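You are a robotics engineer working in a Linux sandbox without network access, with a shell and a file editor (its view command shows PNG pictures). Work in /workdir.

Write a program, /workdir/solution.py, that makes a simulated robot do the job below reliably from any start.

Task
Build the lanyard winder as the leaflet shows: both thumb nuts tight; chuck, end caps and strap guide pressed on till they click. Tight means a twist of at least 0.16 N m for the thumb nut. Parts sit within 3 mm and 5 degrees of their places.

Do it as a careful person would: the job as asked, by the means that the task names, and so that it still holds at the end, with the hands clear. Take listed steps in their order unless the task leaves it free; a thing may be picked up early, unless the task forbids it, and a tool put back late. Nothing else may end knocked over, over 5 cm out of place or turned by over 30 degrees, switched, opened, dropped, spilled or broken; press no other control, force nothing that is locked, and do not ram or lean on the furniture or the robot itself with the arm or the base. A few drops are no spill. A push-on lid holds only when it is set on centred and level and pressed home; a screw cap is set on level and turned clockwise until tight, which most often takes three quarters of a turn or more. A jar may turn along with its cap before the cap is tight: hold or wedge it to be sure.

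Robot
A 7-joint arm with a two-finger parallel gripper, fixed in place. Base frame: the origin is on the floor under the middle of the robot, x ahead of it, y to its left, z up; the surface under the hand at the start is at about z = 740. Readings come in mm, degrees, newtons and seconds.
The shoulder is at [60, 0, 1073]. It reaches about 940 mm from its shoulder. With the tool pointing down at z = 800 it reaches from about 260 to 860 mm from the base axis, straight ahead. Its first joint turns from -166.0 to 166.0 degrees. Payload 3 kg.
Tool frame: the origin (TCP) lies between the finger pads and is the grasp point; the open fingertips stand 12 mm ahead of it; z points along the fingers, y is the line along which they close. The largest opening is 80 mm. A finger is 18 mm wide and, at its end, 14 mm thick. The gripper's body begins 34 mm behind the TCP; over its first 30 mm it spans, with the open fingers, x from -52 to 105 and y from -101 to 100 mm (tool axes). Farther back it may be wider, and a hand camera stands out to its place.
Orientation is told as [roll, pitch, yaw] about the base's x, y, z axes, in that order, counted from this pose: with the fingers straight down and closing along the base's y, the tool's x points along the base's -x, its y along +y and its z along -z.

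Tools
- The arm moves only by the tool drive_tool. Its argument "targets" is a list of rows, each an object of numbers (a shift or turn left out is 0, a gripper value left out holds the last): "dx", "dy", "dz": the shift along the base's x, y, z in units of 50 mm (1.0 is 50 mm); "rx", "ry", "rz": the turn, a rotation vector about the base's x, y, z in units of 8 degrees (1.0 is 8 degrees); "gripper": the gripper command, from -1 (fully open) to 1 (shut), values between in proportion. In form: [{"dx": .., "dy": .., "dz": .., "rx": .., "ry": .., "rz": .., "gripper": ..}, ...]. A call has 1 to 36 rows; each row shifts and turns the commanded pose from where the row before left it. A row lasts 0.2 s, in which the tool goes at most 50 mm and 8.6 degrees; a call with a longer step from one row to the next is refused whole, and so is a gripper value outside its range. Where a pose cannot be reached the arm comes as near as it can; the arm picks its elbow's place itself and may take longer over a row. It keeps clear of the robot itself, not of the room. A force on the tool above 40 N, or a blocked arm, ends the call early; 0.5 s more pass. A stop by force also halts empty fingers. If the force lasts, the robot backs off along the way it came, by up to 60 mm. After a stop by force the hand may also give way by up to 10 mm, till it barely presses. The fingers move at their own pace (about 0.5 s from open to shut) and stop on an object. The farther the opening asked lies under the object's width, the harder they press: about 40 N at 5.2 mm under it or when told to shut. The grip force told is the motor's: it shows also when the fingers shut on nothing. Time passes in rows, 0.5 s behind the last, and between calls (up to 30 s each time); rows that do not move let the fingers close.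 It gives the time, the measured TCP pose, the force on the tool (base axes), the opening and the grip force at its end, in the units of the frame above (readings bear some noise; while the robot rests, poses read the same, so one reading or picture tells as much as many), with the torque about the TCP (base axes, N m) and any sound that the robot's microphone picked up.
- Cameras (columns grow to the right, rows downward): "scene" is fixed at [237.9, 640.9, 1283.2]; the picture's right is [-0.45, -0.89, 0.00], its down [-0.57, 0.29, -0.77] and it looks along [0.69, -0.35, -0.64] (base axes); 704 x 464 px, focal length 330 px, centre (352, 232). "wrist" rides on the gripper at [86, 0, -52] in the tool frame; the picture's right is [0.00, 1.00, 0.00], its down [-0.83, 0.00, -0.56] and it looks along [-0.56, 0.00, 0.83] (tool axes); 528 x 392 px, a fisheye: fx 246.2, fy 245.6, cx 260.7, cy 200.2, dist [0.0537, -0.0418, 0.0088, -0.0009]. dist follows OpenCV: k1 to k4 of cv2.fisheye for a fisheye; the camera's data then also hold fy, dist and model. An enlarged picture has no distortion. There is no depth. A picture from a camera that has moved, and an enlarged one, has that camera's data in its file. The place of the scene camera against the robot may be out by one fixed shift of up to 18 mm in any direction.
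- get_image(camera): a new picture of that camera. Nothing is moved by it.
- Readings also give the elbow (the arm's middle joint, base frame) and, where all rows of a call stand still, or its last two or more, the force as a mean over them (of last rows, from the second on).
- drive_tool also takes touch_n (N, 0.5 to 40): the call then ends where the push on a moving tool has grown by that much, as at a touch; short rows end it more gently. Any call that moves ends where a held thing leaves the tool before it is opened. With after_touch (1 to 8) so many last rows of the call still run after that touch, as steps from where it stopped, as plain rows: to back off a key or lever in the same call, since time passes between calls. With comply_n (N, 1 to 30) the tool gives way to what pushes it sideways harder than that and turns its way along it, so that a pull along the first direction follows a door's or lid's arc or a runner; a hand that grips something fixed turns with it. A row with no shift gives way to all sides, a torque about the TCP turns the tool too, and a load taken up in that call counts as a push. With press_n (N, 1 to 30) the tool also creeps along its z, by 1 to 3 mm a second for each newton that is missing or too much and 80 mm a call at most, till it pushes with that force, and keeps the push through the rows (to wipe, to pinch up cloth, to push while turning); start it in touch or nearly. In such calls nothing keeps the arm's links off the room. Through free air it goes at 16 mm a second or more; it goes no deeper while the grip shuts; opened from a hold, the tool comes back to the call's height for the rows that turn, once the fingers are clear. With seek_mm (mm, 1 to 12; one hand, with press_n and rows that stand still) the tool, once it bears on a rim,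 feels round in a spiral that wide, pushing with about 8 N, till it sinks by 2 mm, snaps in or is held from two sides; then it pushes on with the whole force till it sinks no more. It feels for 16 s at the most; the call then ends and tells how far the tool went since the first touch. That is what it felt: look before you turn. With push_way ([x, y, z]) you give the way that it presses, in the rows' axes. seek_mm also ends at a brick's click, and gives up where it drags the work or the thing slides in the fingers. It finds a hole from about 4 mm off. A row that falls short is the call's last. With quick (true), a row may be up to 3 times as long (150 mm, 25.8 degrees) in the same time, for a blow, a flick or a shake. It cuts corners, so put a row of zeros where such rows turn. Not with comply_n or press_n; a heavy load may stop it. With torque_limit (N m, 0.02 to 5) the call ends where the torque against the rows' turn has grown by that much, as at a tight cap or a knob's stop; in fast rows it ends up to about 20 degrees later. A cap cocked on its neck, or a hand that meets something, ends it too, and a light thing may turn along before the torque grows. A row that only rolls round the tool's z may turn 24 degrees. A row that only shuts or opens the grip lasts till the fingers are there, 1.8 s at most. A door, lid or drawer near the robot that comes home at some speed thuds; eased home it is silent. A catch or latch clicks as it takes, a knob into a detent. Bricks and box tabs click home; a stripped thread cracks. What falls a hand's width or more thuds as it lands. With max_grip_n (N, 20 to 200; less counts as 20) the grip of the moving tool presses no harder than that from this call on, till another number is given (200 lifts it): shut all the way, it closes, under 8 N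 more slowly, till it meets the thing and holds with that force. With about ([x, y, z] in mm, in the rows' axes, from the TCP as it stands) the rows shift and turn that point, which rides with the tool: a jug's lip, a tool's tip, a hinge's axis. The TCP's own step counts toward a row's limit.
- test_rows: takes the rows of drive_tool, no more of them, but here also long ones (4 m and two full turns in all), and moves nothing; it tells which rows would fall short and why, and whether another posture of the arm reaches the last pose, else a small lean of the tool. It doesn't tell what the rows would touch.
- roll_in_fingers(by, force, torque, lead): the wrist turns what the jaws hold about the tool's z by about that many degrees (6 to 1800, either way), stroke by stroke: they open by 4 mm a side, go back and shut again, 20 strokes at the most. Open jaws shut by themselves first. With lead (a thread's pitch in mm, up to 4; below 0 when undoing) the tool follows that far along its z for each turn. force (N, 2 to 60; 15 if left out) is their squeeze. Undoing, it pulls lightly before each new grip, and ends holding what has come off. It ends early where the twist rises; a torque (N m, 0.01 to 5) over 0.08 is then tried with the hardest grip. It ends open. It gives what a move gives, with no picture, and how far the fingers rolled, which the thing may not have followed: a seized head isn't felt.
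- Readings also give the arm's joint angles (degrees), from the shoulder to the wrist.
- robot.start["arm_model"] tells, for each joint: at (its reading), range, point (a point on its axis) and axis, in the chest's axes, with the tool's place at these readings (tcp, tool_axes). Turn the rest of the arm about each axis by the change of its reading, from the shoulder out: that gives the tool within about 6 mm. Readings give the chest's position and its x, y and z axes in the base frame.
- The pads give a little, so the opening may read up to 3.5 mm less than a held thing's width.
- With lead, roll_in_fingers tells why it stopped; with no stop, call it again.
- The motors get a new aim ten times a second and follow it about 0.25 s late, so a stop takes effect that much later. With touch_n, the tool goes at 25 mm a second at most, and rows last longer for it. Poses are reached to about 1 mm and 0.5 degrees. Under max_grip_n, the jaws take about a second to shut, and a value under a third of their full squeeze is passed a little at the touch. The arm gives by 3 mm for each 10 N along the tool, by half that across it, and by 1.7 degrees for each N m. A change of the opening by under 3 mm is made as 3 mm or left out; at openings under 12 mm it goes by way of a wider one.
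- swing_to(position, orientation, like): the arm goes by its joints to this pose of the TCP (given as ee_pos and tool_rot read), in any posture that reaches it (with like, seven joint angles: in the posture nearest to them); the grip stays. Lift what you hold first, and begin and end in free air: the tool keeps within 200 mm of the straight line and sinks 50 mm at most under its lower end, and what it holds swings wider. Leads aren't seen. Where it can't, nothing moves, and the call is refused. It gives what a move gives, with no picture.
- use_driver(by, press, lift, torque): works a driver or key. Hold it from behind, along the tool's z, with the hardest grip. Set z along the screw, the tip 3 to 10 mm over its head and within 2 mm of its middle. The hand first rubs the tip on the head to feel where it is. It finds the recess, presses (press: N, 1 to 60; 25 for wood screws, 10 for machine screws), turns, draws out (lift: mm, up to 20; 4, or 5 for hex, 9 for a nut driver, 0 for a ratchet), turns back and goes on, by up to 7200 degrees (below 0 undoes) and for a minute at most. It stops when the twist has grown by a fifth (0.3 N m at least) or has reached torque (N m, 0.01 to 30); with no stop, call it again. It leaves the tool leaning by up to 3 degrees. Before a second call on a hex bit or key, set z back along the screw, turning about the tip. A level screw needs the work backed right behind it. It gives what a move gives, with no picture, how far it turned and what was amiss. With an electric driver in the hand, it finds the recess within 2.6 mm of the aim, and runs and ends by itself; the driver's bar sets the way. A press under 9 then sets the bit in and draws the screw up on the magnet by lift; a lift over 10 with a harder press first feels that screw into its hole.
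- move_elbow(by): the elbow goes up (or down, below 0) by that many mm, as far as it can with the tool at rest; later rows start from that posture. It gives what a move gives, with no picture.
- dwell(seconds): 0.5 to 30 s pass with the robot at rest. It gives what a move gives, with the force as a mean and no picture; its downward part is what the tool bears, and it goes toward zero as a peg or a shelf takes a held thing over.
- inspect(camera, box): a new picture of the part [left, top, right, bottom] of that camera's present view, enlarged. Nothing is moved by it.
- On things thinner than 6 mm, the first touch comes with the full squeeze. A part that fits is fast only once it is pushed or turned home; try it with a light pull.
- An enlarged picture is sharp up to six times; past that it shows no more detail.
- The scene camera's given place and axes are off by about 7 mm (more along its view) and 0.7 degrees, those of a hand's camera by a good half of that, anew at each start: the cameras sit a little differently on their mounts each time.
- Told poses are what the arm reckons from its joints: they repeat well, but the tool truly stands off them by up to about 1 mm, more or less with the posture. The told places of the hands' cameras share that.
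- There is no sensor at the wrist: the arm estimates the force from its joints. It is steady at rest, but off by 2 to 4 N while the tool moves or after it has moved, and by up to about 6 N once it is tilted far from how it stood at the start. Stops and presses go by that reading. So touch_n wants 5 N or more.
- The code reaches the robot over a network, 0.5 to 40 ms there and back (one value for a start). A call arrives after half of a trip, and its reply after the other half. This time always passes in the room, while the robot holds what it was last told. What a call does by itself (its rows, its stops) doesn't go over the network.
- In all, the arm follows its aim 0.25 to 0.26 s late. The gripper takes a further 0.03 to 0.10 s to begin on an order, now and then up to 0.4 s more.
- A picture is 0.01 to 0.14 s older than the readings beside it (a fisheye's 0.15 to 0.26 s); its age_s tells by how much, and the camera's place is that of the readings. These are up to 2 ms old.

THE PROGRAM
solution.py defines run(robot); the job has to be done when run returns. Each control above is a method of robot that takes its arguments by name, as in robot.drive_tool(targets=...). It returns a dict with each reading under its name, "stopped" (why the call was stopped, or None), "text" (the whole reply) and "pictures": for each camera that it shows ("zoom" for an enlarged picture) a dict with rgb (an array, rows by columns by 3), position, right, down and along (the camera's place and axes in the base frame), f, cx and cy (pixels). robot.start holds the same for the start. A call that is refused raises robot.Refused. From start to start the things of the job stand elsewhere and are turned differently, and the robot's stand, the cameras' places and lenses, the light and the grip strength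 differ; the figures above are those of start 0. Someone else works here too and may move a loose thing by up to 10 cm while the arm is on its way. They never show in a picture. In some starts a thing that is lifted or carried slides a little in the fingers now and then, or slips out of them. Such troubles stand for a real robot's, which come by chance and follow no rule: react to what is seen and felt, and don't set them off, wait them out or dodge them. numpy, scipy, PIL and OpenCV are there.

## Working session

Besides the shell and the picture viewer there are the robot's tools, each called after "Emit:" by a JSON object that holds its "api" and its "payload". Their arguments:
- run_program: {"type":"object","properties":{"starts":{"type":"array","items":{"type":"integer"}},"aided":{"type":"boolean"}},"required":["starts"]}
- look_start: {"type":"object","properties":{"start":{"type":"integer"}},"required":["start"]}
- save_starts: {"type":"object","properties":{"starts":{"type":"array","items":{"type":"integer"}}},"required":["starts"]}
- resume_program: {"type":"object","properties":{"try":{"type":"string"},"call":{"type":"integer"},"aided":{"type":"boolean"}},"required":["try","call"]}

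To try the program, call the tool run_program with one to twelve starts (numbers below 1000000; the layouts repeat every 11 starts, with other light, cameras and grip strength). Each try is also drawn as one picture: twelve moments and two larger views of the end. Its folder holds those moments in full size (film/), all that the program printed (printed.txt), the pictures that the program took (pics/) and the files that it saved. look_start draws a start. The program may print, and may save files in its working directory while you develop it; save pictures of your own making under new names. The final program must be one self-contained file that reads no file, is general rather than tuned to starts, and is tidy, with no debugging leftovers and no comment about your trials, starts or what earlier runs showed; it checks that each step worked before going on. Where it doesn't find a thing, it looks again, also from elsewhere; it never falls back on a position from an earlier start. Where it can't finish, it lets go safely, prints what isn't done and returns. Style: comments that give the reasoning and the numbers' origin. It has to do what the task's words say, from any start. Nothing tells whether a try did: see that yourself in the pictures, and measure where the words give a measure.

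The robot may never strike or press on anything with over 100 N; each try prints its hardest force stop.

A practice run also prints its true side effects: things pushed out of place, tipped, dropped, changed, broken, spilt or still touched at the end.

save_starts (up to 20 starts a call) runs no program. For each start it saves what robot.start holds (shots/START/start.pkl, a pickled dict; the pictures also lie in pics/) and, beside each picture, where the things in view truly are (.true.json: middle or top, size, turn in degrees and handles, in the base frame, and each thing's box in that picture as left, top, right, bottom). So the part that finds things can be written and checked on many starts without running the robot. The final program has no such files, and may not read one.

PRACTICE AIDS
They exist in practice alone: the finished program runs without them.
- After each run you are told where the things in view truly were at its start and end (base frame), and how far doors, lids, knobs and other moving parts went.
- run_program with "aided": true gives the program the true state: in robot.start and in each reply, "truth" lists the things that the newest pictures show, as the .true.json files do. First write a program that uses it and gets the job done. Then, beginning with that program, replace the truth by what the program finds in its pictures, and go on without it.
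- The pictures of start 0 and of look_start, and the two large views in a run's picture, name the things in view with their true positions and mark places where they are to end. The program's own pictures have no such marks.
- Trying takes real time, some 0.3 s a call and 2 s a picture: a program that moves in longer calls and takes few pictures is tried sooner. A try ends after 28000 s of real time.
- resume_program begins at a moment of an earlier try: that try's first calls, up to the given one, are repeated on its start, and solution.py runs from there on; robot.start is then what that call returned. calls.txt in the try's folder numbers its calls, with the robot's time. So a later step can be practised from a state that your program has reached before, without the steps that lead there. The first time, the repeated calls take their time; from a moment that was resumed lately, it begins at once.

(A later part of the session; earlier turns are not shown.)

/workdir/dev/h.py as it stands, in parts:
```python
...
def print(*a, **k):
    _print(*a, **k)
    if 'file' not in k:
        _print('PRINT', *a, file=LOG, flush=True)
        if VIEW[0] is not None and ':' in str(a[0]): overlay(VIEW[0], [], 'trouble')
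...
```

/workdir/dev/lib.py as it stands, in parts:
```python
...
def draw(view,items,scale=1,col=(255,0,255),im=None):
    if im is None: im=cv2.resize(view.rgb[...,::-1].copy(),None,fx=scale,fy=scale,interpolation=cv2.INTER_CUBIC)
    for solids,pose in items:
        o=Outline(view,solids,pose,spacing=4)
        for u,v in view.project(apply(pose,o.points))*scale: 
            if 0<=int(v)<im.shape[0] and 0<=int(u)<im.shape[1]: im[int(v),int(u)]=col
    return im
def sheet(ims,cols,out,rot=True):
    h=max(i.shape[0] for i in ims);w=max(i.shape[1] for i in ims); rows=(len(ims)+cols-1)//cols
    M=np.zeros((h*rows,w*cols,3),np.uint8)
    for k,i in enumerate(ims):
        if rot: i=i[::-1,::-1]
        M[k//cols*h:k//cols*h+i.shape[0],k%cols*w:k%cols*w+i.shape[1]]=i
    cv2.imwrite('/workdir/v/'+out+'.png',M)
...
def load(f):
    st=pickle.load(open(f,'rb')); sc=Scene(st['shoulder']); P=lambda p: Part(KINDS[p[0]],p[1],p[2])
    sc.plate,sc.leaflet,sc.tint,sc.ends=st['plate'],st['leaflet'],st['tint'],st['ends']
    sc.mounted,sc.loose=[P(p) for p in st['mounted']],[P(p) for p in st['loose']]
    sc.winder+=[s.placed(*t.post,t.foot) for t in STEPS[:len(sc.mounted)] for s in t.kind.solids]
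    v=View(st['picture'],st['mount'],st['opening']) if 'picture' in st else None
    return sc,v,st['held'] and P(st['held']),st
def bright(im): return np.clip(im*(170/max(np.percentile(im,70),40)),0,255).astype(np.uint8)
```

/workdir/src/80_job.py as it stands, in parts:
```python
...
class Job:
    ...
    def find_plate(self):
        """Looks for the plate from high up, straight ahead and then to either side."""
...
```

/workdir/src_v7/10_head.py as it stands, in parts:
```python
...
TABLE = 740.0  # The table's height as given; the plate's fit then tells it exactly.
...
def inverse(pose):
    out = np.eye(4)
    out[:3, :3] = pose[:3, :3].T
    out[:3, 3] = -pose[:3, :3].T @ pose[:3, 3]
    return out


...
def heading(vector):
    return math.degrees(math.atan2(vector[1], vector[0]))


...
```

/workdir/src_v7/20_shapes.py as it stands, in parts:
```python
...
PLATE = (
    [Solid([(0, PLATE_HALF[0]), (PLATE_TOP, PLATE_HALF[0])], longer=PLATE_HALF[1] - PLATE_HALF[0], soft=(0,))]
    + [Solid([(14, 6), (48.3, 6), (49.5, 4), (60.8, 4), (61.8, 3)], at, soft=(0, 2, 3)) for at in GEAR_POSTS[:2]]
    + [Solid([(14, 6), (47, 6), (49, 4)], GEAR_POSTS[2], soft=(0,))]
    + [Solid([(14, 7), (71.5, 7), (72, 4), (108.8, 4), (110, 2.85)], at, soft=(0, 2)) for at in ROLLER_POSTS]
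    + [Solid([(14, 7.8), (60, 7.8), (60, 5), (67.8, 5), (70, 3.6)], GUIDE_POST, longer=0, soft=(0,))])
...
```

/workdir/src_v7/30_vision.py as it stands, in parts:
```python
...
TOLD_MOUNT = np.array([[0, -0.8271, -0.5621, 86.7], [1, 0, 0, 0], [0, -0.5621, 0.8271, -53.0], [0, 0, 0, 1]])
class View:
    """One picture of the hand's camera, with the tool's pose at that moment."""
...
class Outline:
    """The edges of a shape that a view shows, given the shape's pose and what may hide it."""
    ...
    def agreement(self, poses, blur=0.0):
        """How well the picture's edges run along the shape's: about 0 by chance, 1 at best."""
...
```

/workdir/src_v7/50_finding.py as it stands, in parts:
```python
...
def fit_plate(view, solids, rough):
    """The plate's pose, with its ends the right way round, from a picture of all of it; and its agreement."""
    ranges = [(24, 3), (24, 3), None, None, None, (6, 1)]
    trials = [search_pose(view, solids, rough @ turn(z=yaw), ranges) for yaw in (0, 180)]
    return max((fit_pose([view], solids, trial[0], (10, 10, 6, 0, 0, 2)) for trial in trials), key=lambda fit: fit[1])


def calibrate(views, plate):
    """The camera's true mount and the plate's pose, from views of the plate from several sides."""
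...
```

Emit:
{"api": "run_program", "payload": {"starts": [224,225,226,227,228,229,230,231,232,233,234,235]}}

```text
start 224: the program ran to its end; ended at 1536 s after 887 calls; force stops 1, the hardest at 40 N; side effects: none; picture: runs/043_start224/film.png
truly, at the start (base frame, mm): brass bush middle [463.0, 216.0, 745.0], turned -148.0 degrees; brass bush middle [441.0, 11.0, 745.0], turned -2.0 degrees; brass bush middle [718.0, 268.0, 745.0], turned -5.0 degrees; crank wheel middle [824.0, 417.0, 765.0], turned -38.0 degrees; white gear middle [580.0, 412.0, 752.0], turned -96.0 degrees; blue gear middle [573.0, 554.0, 756.0], turned -33.0 degrees; guide roller middle [785.0, -166.0, 754.0], turned 2.0 degrees; guide roller middle [641.0, -195.0, 754.0], turned -2.0 degrees; guide roller middle [589.0, -213.0, 754.0], turned 135.0 degrees; thumb nut middle [495.0, -73.0, 747.0], turned 38.0 degrees; thumb nut middle [665.0, -433.0, 747.0], turned -77.0 degrees; card chuck middle [471.0, -294.0, 752.0], turned 165.0 degrees; end cap middle [762.0, 17.0, 747.0], turned -144.0 degrees; end cap middle [744.0, -104.0, 747.0], turned 128.0 degrees; end cap middle [561.0, -410.0, 747.0], turned 5.0 degrees; strap guide middle [698.0, -365.0, 750.0], turned 38.0 degrees
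truly, at the end (base frame, mm): crank wheel middle [620.0, 170.0, 790.0], turned -91.0 degrees; white gear middle [620.0, 91.0, 777.0], turned -53.0 degrees; blue gear middle [620.0, 45.0, 781.0], turned -171.0 degrees; guide roller middle [590.0, -65.0, 826.0], turned 52.0 degrees; guide roller middle [590.0, -18.0, 826.0], turned 8.0 degrees; guide roller middle [648.0, -42.0, 826.0], turned 155.0 degrees; thumb nut middle [620.0, 170.0, 797.0], turned 79.0 degrees; thumb nut middle [620.0, 91.0, 797.0], turned 26.0 degrees; card chuck middle [620.0, 45.0, 810.0], turned 90.0 degrees; end cap middle [648.0, -41.0, 848.0], turned -144.0 degrees; end cap middle [590.0, -17.0, 848.0], turned 146.0 degrees; end cap middle [590.0, -65.0, 848.0], turned 65.0 degrees; strap guide middle [648.0, -93.0, 821.0], turned -90.0 degrees; winder base middle [620.0, 60.0, 795.0], turned -90.0 degrees; winder leaflet middle [885.0, 102.0, 873.0], turned -90.0 degrees
crank wheel on gear post 1: the crank wheel is no longer where it was seen
chuck on the blue gear: the jaws did not close on the chuck
chuck on the blue gear: the jaws did not close on the chuck
The winder is built: every part was seen on its seat, the nuts are tight and the push fits are home.

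start 225: the program ran to its end; ended at 1397 s after 774 calls; force stops 0; side effects: none; picture: runs/043_start225/film.png
truly, at the start (base frame, mm): brass bush middle [636.0, 551.0, 745.0], turned 77.0 degrees; brass bush middle [459.0, 293.0, 745.0], turned 173.0 degrees; brass bush middle [746.0, 234.0, 745.0], turned 60.0 degrees; crank wheel middle [792.0, 486.0, 765.0], turned 164.0 degrees; white gear middle [483.0, 428.0, 752.0], turned 51.0 degrees; blue gear middle [621.0, 618.0, 756.0], turned 122.0 degrees; guide roller middle [519.0, -79.0, 754.0], turned -113.0 degrees; guide roller middle [729.0, -69.0, 754.0], turned -26.0 degrees; guide roller middle [632.0, -277.0, 754.0], turned -155.0 degrees; thumb nut middle [617.0, -150.0, 747.0], turned -150.0 degrees; thumb nut middle [464.0, -264.0, 747.0], turned -152.0 degrees; card chuck middle [448.0, -126.0, 752.0], turned 15.0 degrees; end cap middle [733.0, 69.0, 747.0], turned -73.0 degrees; end cap middle [731.0, 18.0, 747.0], turned 28.0 degrees; end cap middle [596.0, -72.0, 747.0], turned -89.0 degrees; strap guide middle [691.0, -293.0, 750.0], turned 38.0 degrees
truly, at the end (base frame, mm): crank wheel middle [619.0, 270.0, 790.0], turned -91.0 degrees; white gear middle [620.0, 192.0, 777.0], turned 83.0 degrees; blue gear middle [620.0, 146.0, 781.0], turned 111.0 degrees; guide roller middle [648.0, 59.0, 826.0], turned -93.0 degrees; guide roller middle [590.0, 83.0, 826.0], turned 3.0 degrees; guide roller middle [590.0, 34.0, 826.0], turned -85.0 degrees; thumb nut middle [619.0, 270.0, 797.0], turned -95.0 degrees; thumb nut middle [620.0, 191.0, 797.0], turned -89.0 degrees; card chuck middle [620.0, 146.0, 810.0], turned 90.0 degrees; end cap middle [648.0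, 59.0, 848.0], turned -23.0 degrees; end cap middle [590.0, 35.0, 848.0], turned 57.0 degrees; end cap middle [590.0, 83.0, 848.0], turned -90.0 degrees; strap guide middle [648.0, 7.0, 821.0], turned -90.0 degrees; winder base middle [620.0, 160.0, 795.0], turned -90.0 degrees; winder leaflet middle [879.0, 165.0, 873.0], turned -90.0 degrees
The winder is built: every part was seen on its seat, the nuts are tight and the push fits are home.

start 226: the program ran to its end; ended at 1412 s after 789 calls; force stops 0; side effects: none; picture: runs/043_start226/film.png
truly, at the start (base frame, mm): brass bush middle [502.0, 55.0, 745.0], turned -63.0 degrees; brass bush middle [442.0, 195.0, 745.0], turned -32.0 degrees; brass bush middle [536.0, 440.0, 745.0], turned 87.0 degrees; crank wheel middle [738.0, 415.0, 765.0], turned -89.0 degrees; white gear middle [591.0, 271.0, 752.0], turned -50.0 degrees; blue gear middle [503.0, 303.0, 756.0], turned -21.0 degrees; guide roller middle [618.0, -254.0, 754.0], turned -125.0 degrees; guide roller middle [703.0, -219.0, 754.0], turned -65.0 degrees; guide roller middle [492.0, -298.0, 754.0], turned 122.0 degrees; thumb nut middle [737.0, -287.0, 747.0], turned 168.0 degrees; thumb nut middle [395.0, -285.0, 747.0], turned -8.0 degrees; card chuck middle [508.0, -488.0, 752.0], turned 81.0 degrees; end cap middle [535.0, -238.0, 747.0], turned -96.0 degrees; end cap middle [526.0, -388.0, 747.0], turned 156.0 degrees; strap guide middle [653.0, -328.0, 750.0], turned 72.0 degrees; winder base middle [620.0, 10.0, 795.0], turned -90.0 degrees
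truly, at the end (base frame, mm): crank wheel middle [620.0, 120.0, 790.0], turned -89.0 degrees; white gear middle [619.0, 41.0, 777.0], turned -11.0 degrees; blue gear middle [619.0, -4.0, 781.0], turned -168.0 degrees; guide roller middle [647.0, -91.0, 826.0], turned -125.0 degrees; guide roller middle [589.0, -67.0, 826.0], turned -25.0 degrees; guide roller middle [590.0, -116.0, 826.0], turned -166.0 degrees; thumb nut middle [619.0, 120.0, 797.0], turned -142.0 degrees; thumb nut middle [620.0, 41.0, 797.0], turned 62.0 degrees; card chuck middle [619.0, -4.0, 810.0], turned -90.0 degrees; end cap middle [648.0, -91.0, 848.0], turned -132.0 degrees; end cap middle [590.0, -67.0, 848.0], turned -97.0 degrees; end cap middle [590.0, -115.0, 848.0], turned -145.0 degrees; strap guide middle [648.0, -143.0, 821.0], turned -90.0 degrees; winder base middle [620.0, 10.0, 795.0], turned -90.0 degrees; winder leaflet middle [843.0, 59.0, 873.0], turned -95.0 degrees
The winder is built: every part was seen on its seat, the nuts are tight and the push fits are home.

start 227: the program ran to its end; ended at 1320 s after 731 calls; force stops 0; side effects: none; picture: runs/043_start227/film.png
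truly, at the start (base frame, mm): brass bush middle [470.0, 515.0, 745.0], turned -144.0 degrees; brass bush middle [506.0, 334.0, 745.0], turned -45.0 degrees; brass bush middle [731.0, 357.0, 745.0], turned 111.0 degrees; crank wheel middle [636.0, 556.0, 765.0], turned 143.0 degrees; white gear middle [409.0, 427.0, 752.0], turned -14.0 degrees; blue gear middle [449.0, 656.0, 756.0], turned 51.0 degrees; guide roller middle [729.0, 214.0, 754.0], turned -96.0 degrees; guide roller middle [464.0, 277.0, 754.0], turned -79.0 degrees; guide roller middle [744.0, 46.0, 754.0], turned -162.0 degrees; thumb nut middle [486.0, 118.0, 747.0], turned -176.0 degrees; thumb nut middle [606.0, -144.0, 747.0], turned 125.0 degrees; card chuck middle [688.0, -178.0, 752.0], turned -29.0 degrees; end cap middle [740.0, 157.0, 747.0], turned 136.0 degrees; end cap middle [738.0, 119.0, 747.0], turned -129.0 degrees; end cap middle [624.0, -258.0, 747.0], turned -46.0 degrees; strap guide middle [676.0, -298.0, 750.0], turned -123.0 degrees
truly, at the end (base frame, mm): crank wheel middle [620.0, 320.0, 790.0], turned -89.0 degrees; white gear middle [620.0, 242.0, 777.0], turned 11.0 degrees; blue gear middle [620.0, 196.0, 781.0], turned -91.0 degrees; guide roller middle [590.0, 132.0, 826.0], turned -45.0 degrees; guide roller middle [590.0, 85.0, 826.0], turned -80.0 degrees; guide roller middle [648.0, 109.0, 826.0], turned -152.0 degrees; thumb nut middle [620.0, 320.0, 797.0], turned -139.0 degrees; thumb nut middle [620.0, 241.0, 797.0], turned 168.0 degrees; card chuck middle [620.0, 196.0, 810.0], turned 90.0 degrees; end cap middle [648.0, 109.0, 848.0], turned 167.0 degrees; end cap middle [590.0, 133.0, 848.0], turned -120.0 degrees; end cap middle [590.0, 85.0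, 848.0], turned -5.0 degrees; strap guide middle [648.0, 57.0, 821.0], turned -90.0 degrees; winder base middle [620.0, 210.0, 795.0], turned -90.0 degrees; winder leaflet middle [871.0, 297.0, 873.0], turned -91.0 degrees
white gear on gear post 2: the white gear is no longer where it was seen
The winder is built: every part was seen on its seat, the nuts are tight and the push fits are home.

start 228: the program ran to its end; ended at 1469 s after 821 calls; force stops 0; side effects: none; picture: runs/043_start228/film.png
truly, at the start (base frame, mm): brass bush middle [625.0, -52.0, 745.0], turned 127.0 degrees; brass bush middle [775.0, -41.0, 745.0], turned -21.0 degrees; brass bush middle [553.0, -131.0, 745.0], turned -16.0 degrees; crank wheel middle [900.0, -221.0, 765.0], turned -62.0 degrees; white gear middle [889.0, -15.0, 752.0], turned -124.0 degrees; blue gear middle [707.0, 74.0, 756.0], turned -145.0 degrees; guide roller middle [718.0, -373.0, 754.0], turned 51.0 degrees; guide roller middle [382.0, -632.0, 754.0], turned 89.0 degrees; guide roller middle [416.0, -532.0, 754.0], turned -87.0 degrees; thumb nut middle [472.0, -211.0, 747.0], turned -110.0 degrees; thumb nut middle [339.0, -347.0, 747.0], turned -70.0 degrees; card chuck middle [337.0, -703.0, 752.0], turned 143.0 degrees; end cap middle [458.0, -642.0, 747.0], turned -144.0 degrees; end cap middle [467.0, -495.0, 747.0], turned -103.0 degrees; strap guide middle [205.0, -548.0, 750.0], turned 43.0 degrees
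truly, at the end (base frame, mm): crank wheel middle [700.0, -248.0, 790.0], turned -135.0 degrees; white gear middle [644.0, -303.0, 777.0], turned -55.0 degrees; blue gear middle [612.0, -335.0, 781.0], turned 69.0 degrees; guide roller middle [546.0, -358.0, 826.0], turned 102.0 degrees; guide roller middle [512.0, -392.0, 826.0], turned 135.0 degrees; guide roller middle [570.0, -416.0, 826.0], turned -60.0 degrees; thumb nut middle [700.0, -247.0, 797.0], turned -96.0 degrees; thumb nut middle [644.0, -303.0, 797.0], turned -35.0 degrees; card chuck middle [612.0, -335.0, 810.0], turned -135.0 degrees; end cap middle [571.0, -416.0, 848.0], turned 0.0 degrees; end cap middle [513.0, -393.0, 848.0], turned -108.0 degrees; end cap middle [546.0, -359.0, 848.0], turned -128.0 degrees; strap guide middle [534.0, -453.0, 821.0], turned -135.0 degrees; winder base middle [622.0, -325.0, 795.0], turned -135.0 degrees; winder leaflet middle [756.0, -543.0, 873.0], turned -135.0 degrees
brass bush on gear post 1: the brass bush is no longer where it was seen
chuck on the blue gear: the chuck left the fingers
The winder is built: every part was seen on its seat, the nuts are tight and the push fits are home.

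start 229: the program ran to its end; ended at 1430 s after 808 calls; force stops 1, the hardest at 40 N; side effects: none; picture: runs/043_start229/film.png
truly, at the start (base frame, mm): brass bush middle [501.0, 84.0, 745.0], turned 145.0 degrees; brass bush middle [699.0, 534.0, 745.0], turned -112.0 degrees; brass bush middle [644.0, 344.0, 745.0], turned -160.0 degrees; crank wheel middle [488.0, 281.0, 765.0], turned -159.0 degrees; white gear middle [851.0, 361.0, 752.0], turned -88.0 degrees; blue gear middle [720.0, 320.0, 756.0], turned -7.0 degrees; guide roller middle [842.0, -310.0, 754.0], turned -86.0 degrees; guide roller middle [665.0, -221.0, 754.0], turned -87.0 degrees; guide roller middle [556.0, -222.0, 754.0], turned 25.0 degrees; thumb nut middle [781.0, 81.0, 747.0], turned -152.0 degrees; thumb nut middle [728.0, -279.0, 747.0], turned 78.0 degrees; card chuck middle [585.0, -438.0, 752.0], turned -58.0 degrees; end cap middle [508.0, 21.0, 747.0], turned 112.0 degrees; end cap middle [515.0, -154.0, 747.0], turned -93.0 degrees; end cap middle [668.0, -363.0, 747.0], turned 113.0 degrees; strap guide middle [649.0, -275.0, 750.0], turned 31.0 degrees
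truly, at the end (base frame, mm): crank wheel middle [670.0, 170.0, 790.0], turned -89.0 degrees; white gear middle [670.0, 92.0, 777.0], turned -168.0 degrees; blue gear middle [669.0, 46.0, 781.0], turned -116.0 degrees; guide roller middle [640.0, -65.0, 826.0], turned 138.0 degrees; guide roller middle [640.0, -17.0, 826.0], turned -87.0 degrees; guide roller middle [698.0, -41.0, 826.0], turned 45.0 degrees; thumb nut middle [669.0, 170.0, 797.0], turned -121.0 degrees; thumb nut middle [670.0, 91.0, 797.0], turned 129.0 degrees; card chuck middle [669.0, 46.0, 810.0], turned 90.0 degrees; end cap middle [698.0, -41.0, 848.0], turned 113.0 degrees; end cap middle [640.0, -17.0, 848.0], turned -87.0 degrees; end cap middle [640.0, -65.0, 848.0], turned 169.0 degrees; strap guide middle [698.0, -93.0, 821.0], turned -90.0 degrees; winder base middle [670.0, 60.0, 795.0], turned -90.0 degrees; winder leaflet middle [929.0, 80.0, 873.0], turned -86.0 degrees
The winder is built: every part was seen on its seat, the nuts are tight and the push fits are home.

start 230: the program ran to its end; ended at 1324 s after 731 calls; force stops 0; side effects: none; picture: runs/043_start230/film.png
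truly, at the start (base frame, mm): brass bush middle [607.0, 547.0, 745.0], turned 121.0 degrees; brass bush middle [538.0, 493.0, 745.0], turned 51.0 degrees; brass bush middle [455.0, 295.0, 745.0], turned -134.0 degrees; crank wheel middle [725.0, 449.0, 765.0], turned 173.0 degrees; white gear middle [379.0, 281.0, 752.0], turned 62.0 degrees; blue gear middle [709.0, 601.0, 756.0], turned -4.0 degrees; guide roller middle [722.0, -123.0, 754.0], turned 107.0 degrees; guide roller middle [663.0, -122.0, 754.0], turned -88.0 degrees; guide roller middle [745.0, 69.0, 754.0], turned -9.0 degrees; thumb nut middle [402.0, -230.0, 747.0], turned 140.0 degrees; thumb nut middle [511.0, 60.0, 747.0], turned 6.0 degrees; card chuck middle [760.0, -228.0, 752.0], turned -158.0 degrees; end cap middle [492.0, -20.0, 747.0], turned -64.0 degrees; end cap middle [472.0, -138.0, 747.0], turned -11.0 degrees; end cap middle [461.0, -243.0, 747.0], turned -64.0 degrees; strap guide middle [657.0, -211.0, 750.0], turned -146.0 degrees
truly, at the end (base frame, mm): crank wheel middle [620.0, 220.0, 790.0], turned -90.0 degrees; white gear middle [620.0, 142.0, 777.0], turned 101.0 degrees; blue gear middle [620.0, 96.0, 781.0], turned 61.0 degrees; guide roller middle [590.0, -15.0, 826.0], turned 148.0 degrees; guide roller middle [648.0, 9.0, 826.0], turned -49.0 degrees; guide roller middle [590.0, 33.0, 826.0], turned 22.0 degrees; thumb nut middle [620.0, 141.0, 797.0], turned -160.0 degrees; thumb nut middle [620.0, 220.0, 797.0], turned 46.0 degrees; card chuck middle [620.0, 96.0, 810.0], turned 90.0 degrees; end cap middle [590.0, 33.0, 848.0], turned -63.0 degrees; end cap middle [648.0, 9.0, 848.0], turned 9.0 degrees; end cap middle [590.0, -15.0, 848.0], turned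 -14.0 degrees; strap guide middle [648.0, -43.0, 821.0], turned -90.0 degrees; winder base middle [620.0, 110.0, 795.0], turned -90.0 degrees; winder leaflet middle [885.0, 132.0, 873.0], turned -92.0 degrees
white gear on gear post 2: the white gear is no longer where it was seen
The winder is built: every part was seen on its seat, the nuts are tight and the push fits are home.

start 231: the program ran to its end; ended at 1312 s after 734 calls; force stops 0; side effects: none; picture: runs/043_start231/film.png
truly, at the start (base frame, mm): brass bush middle [638.0, 246.0, 745.0], turned -23.0 degrees; brass bush middle [513.0, -21.0, 745.0], turned -148.0 degrees; brass bush middle [752.0, 237.0, 745.0], turned 12.0 degrees; crank wheel middle [520.0, 312.0, 765.0], turned -171.0 degrees; white gear middle [660.0, 355.0, 752.0], turned 151.0 degrees; blue gear middle [629.0, 488.0, 756.0], turned 36.0 degrees; guide roller middle [503.0, -458.0, 754.0], turned -123.0 degrees; guide roller middle [624.0, -283.0, 754.0], turned 19.0 degrees; guide roller middle [502.0, -270.0, 754.0], turned 95.0 degrees; thumb nut middle [386.0, -165.0, 747.0], turned -88.0 degrees; thumb nut middle [452.0, -63.0, 747.0], turned 31.0 degrees; card chuck middle [711.0, -530.0, 752.0], turned -66.0 degrees; end cap middle [435.0, 70.0, 747.0], turned 94.0 degrees; end cap middle [513.0, -127.0, 747.0], turned -100.0 degrees; end cap middle [460.0, -393.0, 747.0], turned -166.0 degrees; strap guide middle [720.0, -437.0, 750.0], turned 114.0 degrees
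truly, at the end (base frame, mm): crank wheel middle [619.0, 120.0, 790.0], turned -89.0 degrees; white gear middle [620.0, 41.0, 777.0], turned -168.0 degrees; blue gear middle [620.0, -4.0, 781.0], turned -116.0 degrees; guide roller middle [590.0, -116.0, 826.0], turned -33.0 degrees; guide roller middle [590.0, -68.0, 826.0], turned 69.0 degrees; guide roller middle [647.0, -91.0, 826.0], turned 115.0 degrees; thumb nut middle [619.0, 41.0, 797.0], turned -19.0 degrees; thumb nut middle [619.0, 120.0, 797.0], turned 93.0 degrees; card chuck middle [620.0, -4.0, 810.0], turned -90.0 degrees; end cap middle [648.0, -91.0, 848.0], turned 92.0 degrees; end cap middle [590.0, -67.0, 848.0], turned -14.0 degrees; end cap middle [590.0, -115.0, 848.0], turned -95.0 degrees; strap guide middle [648.0, -143.0, 821.0], turned -90.0 degrees; winder base middle [620.0, 10.0, 795.0], turned -90.0 degrees; winder leaflet middle [882.0, 6.0, 873.0], turned -89.0 degrees
The winder is built: every part was seen on its seat, the nuts are tight and the push fits are home.

start 232: the program ran to its end; ended at 1488 s after 849 calls; force stops 0; side effects: none; picture: runs/043_start232/film.png
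truly, at the start (base frame, mm): brass bush middle [437.0, 208.0, 745.0], turned -130.0 degrees; brass bush middle [569.0, 447.0, 745.0], turned 99.0 degrees; brass bush middle [517.0, 569.0, 745.0], turned -160.0 degrees; crank wheel middle [754.0, 484.0, 765.0], turned -113.0 degrees; white gear middle [606.0, 541.0, 752.0], turned -12.0 degrees; blue gear middle [415.0, 379.0, 756.0], turned 137.0 degrees; guide roller middle [433.0, -176.0, 754.0], turned -21.0 degrees; guide roller middle [717.0, 28.0, 754.0], turned 93.0 degrees; guide roller middle [606.0, -189.0, 754.0], turned -60.0 degrees; thumb nut middle [474.0, 41.0, 747.0], turned -137.0 degrees; thumb nut middle [786.0, -261.0, 747.0], turned -19.0 degrees; card chuck middle [431.0, -54.0, 752.0], turned -126.0 degrees; end cap middle [501.0, 151.0, 747.0], turned -123.0 degrees; end cap middle [534.0, -77.0, 747.0], turned -105.0 degrees; end cap middle [605.0, -142.0, 747.0], turned 153.0 degrees; strap guide middle [755.0, -124.0, 750.0], turned -95.0 degrees
truly, at the end (base frame, mm): crank wheel middle [619.0, 320.0, 790.0], turned -91.0 degrees; white gear middle [619.0, 241.0, 777.0], turned 15.0 degrees; blue gear middle [619.0, 196.0, 781.0], turned 7.0 degrees; guide roller middle [589.0, 85.0, 826.0], turned 40.0 degrees; guide roller middle [590.0, 133.0, 826.0], turned 123.0 degrees; guide roller middle [647.0, 109.0, 826.0], turned 11.0 degrees; thumb nut middle [619.0, 320.0, 797.0], turned -117.0 degrees; thumb nut middle [619.0, 241.0, 797.0], turned 32.0 degrees; card chuck middle [619.0, 196.0, 810.0], turned 90.0 degrees; end cap middle [590.0, 133.0, 848.0], turned -103.0 degrees; end cap middle [648.0, 109.0, 848.0], turned -84.0 degrees; end cap middle [590.0, 85.0, 848.0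], turned 172.0 degrees; strap guide middle [648.0, 57.0, 821.0], turned 0.0 degrees; winder base middle [619.0, 210.0, 795.0], turned -90.0 degrees; winder leaflet middle [864.0, 158.0, 873.0], turned -96.0 degrees
brass bush on gear post 1: the brass bush is no longer where it was seen
strap guide on the square post: the strap guide left the fingers
strap guide on the square post: the strap guide left the fingers
The winder is built: every part was seen on its seat, the nuts are tight and the push fits are home.

start 233: the program ran to its end; ended at 1016 s after 678 calls; force stops 0; side effects: none; picture: runs/043_start233/film.png
truly, at the start (base frame, mm): brass bush middle [593.0, -134.0, 745.0], turned -117.0 degrees; brass bush middle [617.0, 21.0, 745.0], turned 75.0 degrees; brass bush middle [917.0, -36.0, 745.0], turned -157.0 degrees; crank wheel middle [857.0, -140.0, 765.0], turned 155.0 degrees; white gear middle [621.0, -78.0, 752.0], turned 37.0 degrees; blue gear middle [716.0, -172.0, 756.0], turned -121.0 degrees; guide roller middle [622.0, -471.0, 754.0], turned -155.0 degrees; guide roller middle [506.0, -632.0, 754.0], turned 160.0 degrees; guide roller middle [390.0, -258.0, 754.0], turned 127.0 degrees; thumb nut middle [124.0, -614.0, 747.0], turned 147.0 degrees; thumb nut middle [478.0, -233.0, 747.0], turned 19.0 degrees; card chuck middle [361.0, -640.0, 752.0], turned -38.0 degrees; end cap middle [312.0, -481.0, 747.0], turned 34.0 degrees; end cap middle [422.0, -585.0, 747.0], turned -142.0 degrees; end cap middle [336.0, -509.0, 747.0], turned -8.0 degrees; strap guide middle [408.0, -691.0, 750.0], turned 32.0 degrees
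truly, at the end (base frame, mm): brass bush middle [665.0, -283.0, 759.0], turned -152.0 degrees; brass bush middle [609.0, -338.0, 759.0], turned 50.0 degrees; brass bush middle [965.0, -103.0, 745.0], turned -159.0 degrees; crank wheel middle [857.0, -140.0, 765.0], turned 155.0 degrees; white gear middle [621.0, -78.0, 752.0], turned 37.0 degrees; blue gear middle [716.0, -172.0, 756.0], turned -121.0 degrees; guide roller middle [622.0, -471.0, 754.0], turned -155.0 degrees; guide roller middle [506.0, -632.0, 754.0], turned 160.0 degrees; guide roller middle [390.0, -258.0, 754.0], turned 127.0 degrees; thumb nut middle [124.0, -614.0, 747.0], turned 147.0 degrees; thumb nut middle [478.0, -233.0, 747.0], turned 19.0 degrees; card chuck middle [361.0, -640.0, 752.0], turned -38.0 degrees; end cap middle [312.0, -481.0, 747.0], turned 34.0 degrees; end cap middle [422.0, -585.0, 747.0], turned -142.0 degrees; end cap middle [336.0, -509.0, 747.0], turned -8.0 degrees; strap guide middle [408.0, -691.0, 750.0], turned 32.0 degrees
brass bush on gear post 3: the brass bush is no longer where it was seen
brass bush on gear post 3: no brass bush can be found or reached
brass bush on gear post 3: no brass bush can be found or reached
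brass bush on gear post 3: no brass bush can be found or reached
brass bush on gear post 3: no brass bush can be found or reached
brass bush on gear post 3: no brass bush can be found or reached
brass bush on gear post 3: no brass bush can be found or reached
brass bush on gear post 3: no brass bush can be found or reached
Stopped: brass bush on gear post 3 failed 8 times. Not done: brass bush on gear post 3; crank wheel on gear post 1; white gear on gear post 2; blue gear on gear post 3; thumb nut on gear post 1; thumb nut on gear post 2; chuck on the blue gear; roller on roller post 1; roller on roller post 2; roller on roller post 3; end cap on roller post 1; end cap on roller post 2; end cap on roller post 3; strap guide on the square post

start 234: the program ran to its end; ended at 1425 s after 800 calls; force stops 0; side effects: none; picture: runs/043_start234/film.png
truly, at the start (base frame, mm): brass bush middle [698.0, -100.0, 745.0], turned 102.0 degrees; brass bush middle [548.0, -237.0, 745.0], turned 4.0 degrees; brass bush middle [398.0, -309.0, 745.0], turned 121.0 degrees; crank wheel middle [902.0, -291.0, 765.0], turned 21.0 degrees; white gear middle [807.0, -47.0, 752.0], turned 124.0 degrees; blue gear middle [619.0, -161.0, 756.0], turned -150.0 degrees; guide roller middle [580.0, -554.0, 754.0], turned 5.0 degrees; guide roller middle [441.0, -635.0, 754.0], turned 92.0 degrees; guide roller middle [312.0, -376.0, 754.0], turned -95.0 degrees; thumb nut middle [211.0, -453.0, 747.0], turned -14.0 degrees; thumb nut middle [344.0, -536.0, 747.0], turned 30.0 degrees; card chuck middle [288.0, -814.0, 752.0], turned 18.0 degrees; end cap middle [360.0, -601.0, 747.0], turned -114.0 degrees; end cap middle [275.0, -501.0, 747.0],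 turned 25.0 degrees; end cap middle [451.0, -702.0, 747.0], turned 26.0 degrees; strap guide middle [160.0, -728.0, 750.0], turned -157.0 degrees
truly, at the end (base frame, mm): crank wheel middle [629.0, -318.0, 790.0], turned -134.0 degrees; white gear middle [574.0, -373.0, 777.0], turned 168.0 degrees; blue gear middle [541.0, -405.0, 781.0], turned 97.0 degrees; guide roller middle [475.0, -429.0, 826.0], turned 60.0 degrees; guide roller middle [442.0, -463.0, 826.0], turned 139.0 degrees; guide roller middle [500.0, -487.0, 826.0], turned -90.0 degrees; thumb nut middle [573.0, -373.0, 797.0], turned 46.0 degrees; thumb nut middle [629.0, -318.0, 797.0], turned 61.0 degrees; card chuck middle [541.0, -405.0, 810.0], turned 45.0 degrees; end cap middle [476.0, -429.0, 848.0], turned -79.0 degrees; end cap middle [500.0, -487.0, 848.0], turned 51.0 degrees; end cap middle [442.0, -463.0, 848.0], turned 142.0 degrees; strap guide middle [463.0, -524.0, 821.0], turned -135.0 degrees; winder base middle [551.0, -396.0, 795.0], turned -135.0 degrees; winder leaflet middle [729.0, -597.0, 873.0], turned -134.0 degrees
brass bush on gear post 2: the brass bush is no longer where it was seen
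The winder is built: every part was seen on its seat, the nuts are tight and the push fits are home.

start 235: the program ran to its end; ended at 1572 s after 924 calls; force stops 0; side effects: none; picture: runs/043_start235/film.png
truly, at the start (base frame, mm): brass bush middle [463.0, 216.0, 745.0], turned -148.0 degrees; brass bush middle [441.0, 11.0, 745.0], turned -2.0 degrees; brass bush middle [718.0, 268.0, 745.0], turned -5.0 degrees; crank wheel middle [824.0, 417.0, 765.0], turned -38.0 degrees; white gear middle [580.0, 412.0, 752.0], turned -96.0 degrees; blue gear middle [573.0, 554.0, 756.0], turned -33.0 degrees; guide roller middle [785.0, -166.0, 754.0], turned 2.0 degrees; guide roller middle [642.0, -195.0, 754.0], turned -2.0 degrees; guide roller middle [589.0, -213.0, 754.0], turned 135.0 degrees; thumb nut middle [495.0, -73.0, 747.0], turned 39.0 degrees; thumb nut middle [665.0, -433.0, 747.0], turned -77.0 degrees; card chuck middle [471.0, -294.0, 752.0], turned 165.0 degrees; end cap middle [744.0, -103.0, 747.0], turned 128.0 degrees; end cap middle [561.0, -410.0, 747.0], turned 5.0 degrees; strap guide middle [698.0, -365.0, 750.0], turned 38.0 degrees
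truly, at the end (base frame, mm): crank wheel middle [619.0, 170.0, 790.0], turned -90.0 degrees; white gear middle [619.0, 91.0, 777.0], turned -55.0 degrees; blue gear middle [620.0, 46.0, 781.0], turned -168.0 degrees; guide roller middle [590.0, -65.0, 826.0], turned 42.0 degrees; guide roller middle [590.0, -17.0, 826.0], turned -72.0 degrees; guide roller middle [648.0, -41.0, 826.0], turned 155.0 degrees; thumb nut middle [619.0, 170.0, 797.0], turned 79.0 degrees; thumb nut middle [619.0, 91.0, 797.0], turned 23.0 degrees; card chuck middle [620.0, 46.0, 810.0], turned -90.0 degrees; end cap middle [648.0, -41.0, 848.0], turned -133.0 degrees; end cap middle [590.0, -17.0, 848.0], turned 138.0 degrees; end cap middle [590.0, -65.0, 848.0], turned 55.0 degrees; strap guide middle [648.0, -93.0, 821.0], turned -90.0 degrees; winder base middle [619.0, 60.0, 795.0], turned -90.0 degrees; winder leaflet middle [885.0, 102.0, 873.0], turned -90.0 degrees
the first look round: the pictures of the plate do not agree
the first look round: the pictures of the plate do not agree
the first look round: the pictures of the plate do not agree
chuck on the blue gear: the chuck left the fingers
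The winder is built: every part was seen on its seat, the nuts are tight and the push fits are home.
```

```bash
cd /workdir; cmp solution.py <(cat src/*.py) && echo same; ls runs/043_start235/pics | head -80 | tr '\n' ' '; echo; head -30 runs/043_start235/calls.txt | cut -c1-160; cat dev/pics.py; ls runs/043_start233/pics | grep png | head -40 | tr '\n' ' '
```

```text
same
000_scene.json 000_scene.png 000_wrist.json 000_wrist.png 006_wrist.json 006_wrist.png 009_wrist.json 009_wrist.png 010_zoom.json 010_zoom.png 014_zoom.json 014_zoom.png 017_zoom.json 017_zoom.png 021_zoom.json 021_zoom.png 024_zoom.json 024_zoom.png 028_zoom.json 028_zoom.png 033_zoom.json 033_zoom.png 036_zoom.json 036_zoom.png 042_wrist.json 042_wrist.png 046_wrist.json 046_wrist.png 047_zoom.json 047_zoom.png 052_zoom.json 052_zoom.png 055_zoom.json 055_zoom.png 059_zoom.json 059_zoom.png 063_zoom.json 063_zoom.png 066_zoom.json 066_zoom.png 071_zoom.json 071_zoom.png 075_zoom.json 075_zoom.png 081_wrist.json 081_wrist.png 085_wrist.json 085_wrist.png 086_zoom.json 086_zoom.png 091_zoom.json 091_zoom.png 094_zoom.json 094_zoom.png 098_zoom.json 098_zoom.png 101_zoom.json 101_zoom.png 105_zoom.json 105_zoom.png 110_zoom.json 110_zoom.png 113_zoom.json 113_zoom.png 117_zoom.json 117_zoom.png 123_wrist.json 123_wrist.png 126_wrist.json 126_wrist.png 127_zoom.json 127_zoom.png 132_zoom.json 132_zoom.png 135_zoom.json 135_zoom.png 139_zoom.json 139_zoom.png 142_zoom.json 142_zoom.png 
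1 0.8 s drive_tool
2 1.9 s drive_tool
3 4.0 s drive_tool
4 5.0 s dwell
5 5.0 s get_image
6 6.7 s drive_tool
7 7.7 s dwell
8 7.7 s get_image
9 7.8 s inspect
10 12.2 s drive_tool
11 13.3 s dwell
12 13.3 s inspect
13 15.4 s drive_tool
14 16.4 s dwell
15 16.4 s inspect
16 19.5 s drive_tool
17 20.5 s dwell
18 20.5 s inspect
19 22.9 s drive_tool
20 23.9 s dwell
21 23.9 s inspect
22 25.3 s drive_tool
23 26.3 s dwell
24 26.3 s inspect
25 27.9 s dwell
26 30.8 s drive_tool
27 31.8 s dwell
28 31.8 s inspect
29 34.2 s drive_tool
30 35.2 s dwell
import glob,cv2,sys,numpy as np
d='/workdir/runs/'+sys.argv[1]; lo,hi=int(sys.argv[2]),int(sys.argv[3])
calls=[l.split() for l in open(d+'/calls.txt')]
ins=[int(c[0]) for c in calls if c[3]=='inspect']
fs=sorted(glob.glob(d+'/pics/*_zoom.png'),key=lambda f:int(f.split('/')[-1].split('_')[0]))
ims=[]
for n,f in zip(ins,fs):
    if lo<=n<=hi:
        print(n,f)
        im=cv2.imread(f)[::-1,::-1].astype(float); im=np.clip(im*150/np.percentile(im,70),0,255).astype(np.uint8)
        im=cv2.resize(im,(400,400)); cv2.putText(im,str(n),(5,390),0,0.8,(255,255,255),2); ims.append(im)
ims+=[ims[0]*0]*(-len(ims)%3)
cv2.imwrite('/workdir/v/ends.png',np.vstack([np.hstack(ims[k:k+3]) for k in range(0,len(ims),3)]))
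000_scene.png 000_wrist.png 006_wrist.png 009_wrist.png 010_zoom.png 014_zoom.png 017_zoom.png 021_zoom.png 024_zoom.png 028_zoom.png 032_wrist.png 033_zoom.png 034_zoom.png 038_wrist.png 039_zoom.png 040_zoom.png 045_zoom.png 053_zoom.png 066_zoom.png 079_zoom.png 083_zoom.png 090_zoom.png 103_zoom.png 117_zoom.png 120_zoom.png 127_zoom.png 133_zoom.png 136_zoom.png 140_zoom.png 143_zoom.png 148_zoom.png 152_zoom.png 158_zoom.png 162_zoom.png 165_zoom.png 169_zoom.png 172_zoom.png 175_zoom.png 179_zoom.png 182_zoom.png 
```

```bash
cd /workdir && cat > dev/t31.py <<'EOF'
exec(open('/workdir/dev/lib.py').read())
import os
from PIL import Image
def pic(f):
    j=json.load(open(f[:-4]+'.json')); j['rgb']=np.array(Image.open(f).convert('RGB')); return j
def surveys(d):
    fs=sorted([f for f in glob.glob(d+'/pics/*.png') if 'scene' not in f],key=lambda f:int(os.path.basename(f).split('_')[0]))[1:]
    kinds=''.join(os.path.basename(f).split('_')[1][0] for f in fs)
    import re
    return [fs[m.start():m.end()] for m in re.finditer('wwz{4,6}',kinds)]
if __name__=='__main__':
  for d in sys.argv[1:]:
    for k,fs in enumerate(surveys(d)):
        vs=[View(pic(f),TOLD_MOUNT,80) for f in fs]
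        rough,share=find_plate(vs[0],TABLE)
        plate,a0=fit_plate(vs[2],PLATE,rough)
        views=vs[2:]
        m,p,a=calibrate(views,plate)
        per=[Outline(v,PLATE,p).agreement([p])[0] for v in views]
        print(d[5:],k,'share %.2f first %.2f z%.1f'%(share,a0,plate[2,3]),'agree %.2f'%a,np.array(per),(inverse(TOLD_MOUNT)@m)[:3,3],p[:3,3],'%.1f'%heading(p[:,0]),flush=True)
        if k==0 and len(sys.argv)==2: sheet([draw(v,[(PLATE,p)],im=bright(v.rgb[...,::-1]).copy()) for v in views],3,'sv')
EOF
python dev/t31.py runs/043_start235; python dev/t31.py runs/040_start222 runs/043_start224
```

```text
043_start235 0 share 0.89 first 0.71 z745.9 agree 0.28 [0.73 0.1  0.06 0.63 0.08 0.08] [-0.43 -3.45  6.06] [609.13  62.5  739.43] -89.5
043_start235 1 share 0.90 first 0.75 z745.8 agree 0.28 [0.76 0.1  0.07 0.61 0.06 0.07] [-0.44 -3.68  5.84] [609.15  62.39 739.17] -89.7
043_start235 2 share 0.90 first 0.73 z746.1 agree 0.30 [0.75 0.13 0.09 0.67 0.08 0.08] [-1.01 -3.36  6.4 ] [609.19  62.21 739.61] -89.6
043_start235 3 share 0.91 first 0.73 z745.8 agree 0.27 [0.74 0.09 0.09 0.62 0.06 0.05] [ 1.09 -2.12  6.13] [610.27  62.77 739.03] -89.8
040_start222 0 share 0.89 first 0.73 z744.7 agree 0.30 [0.75 0.04 0.02 0.7  0.09 0.18] [-1.1  -5.22  9.2 ] [ 580.13 -357.05  737.37] -135.0
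040_start222 1 share 0.90 first 0.74 z744.7 agree 0.34 [0.73 0.09 0.17 0.79 0.1  0.19] [ 0.36 -3.09  8.72] [ 583.03 -357.25  739.18] -135.0
043_start224 0 share 0.85 first 0.75 z741.2 agree 0.82 [0.72 0.83 0.86 0.79 0.84 0.85] [0.41 0.28 2.44] [620.17  60.13 739.39] -89.9
```

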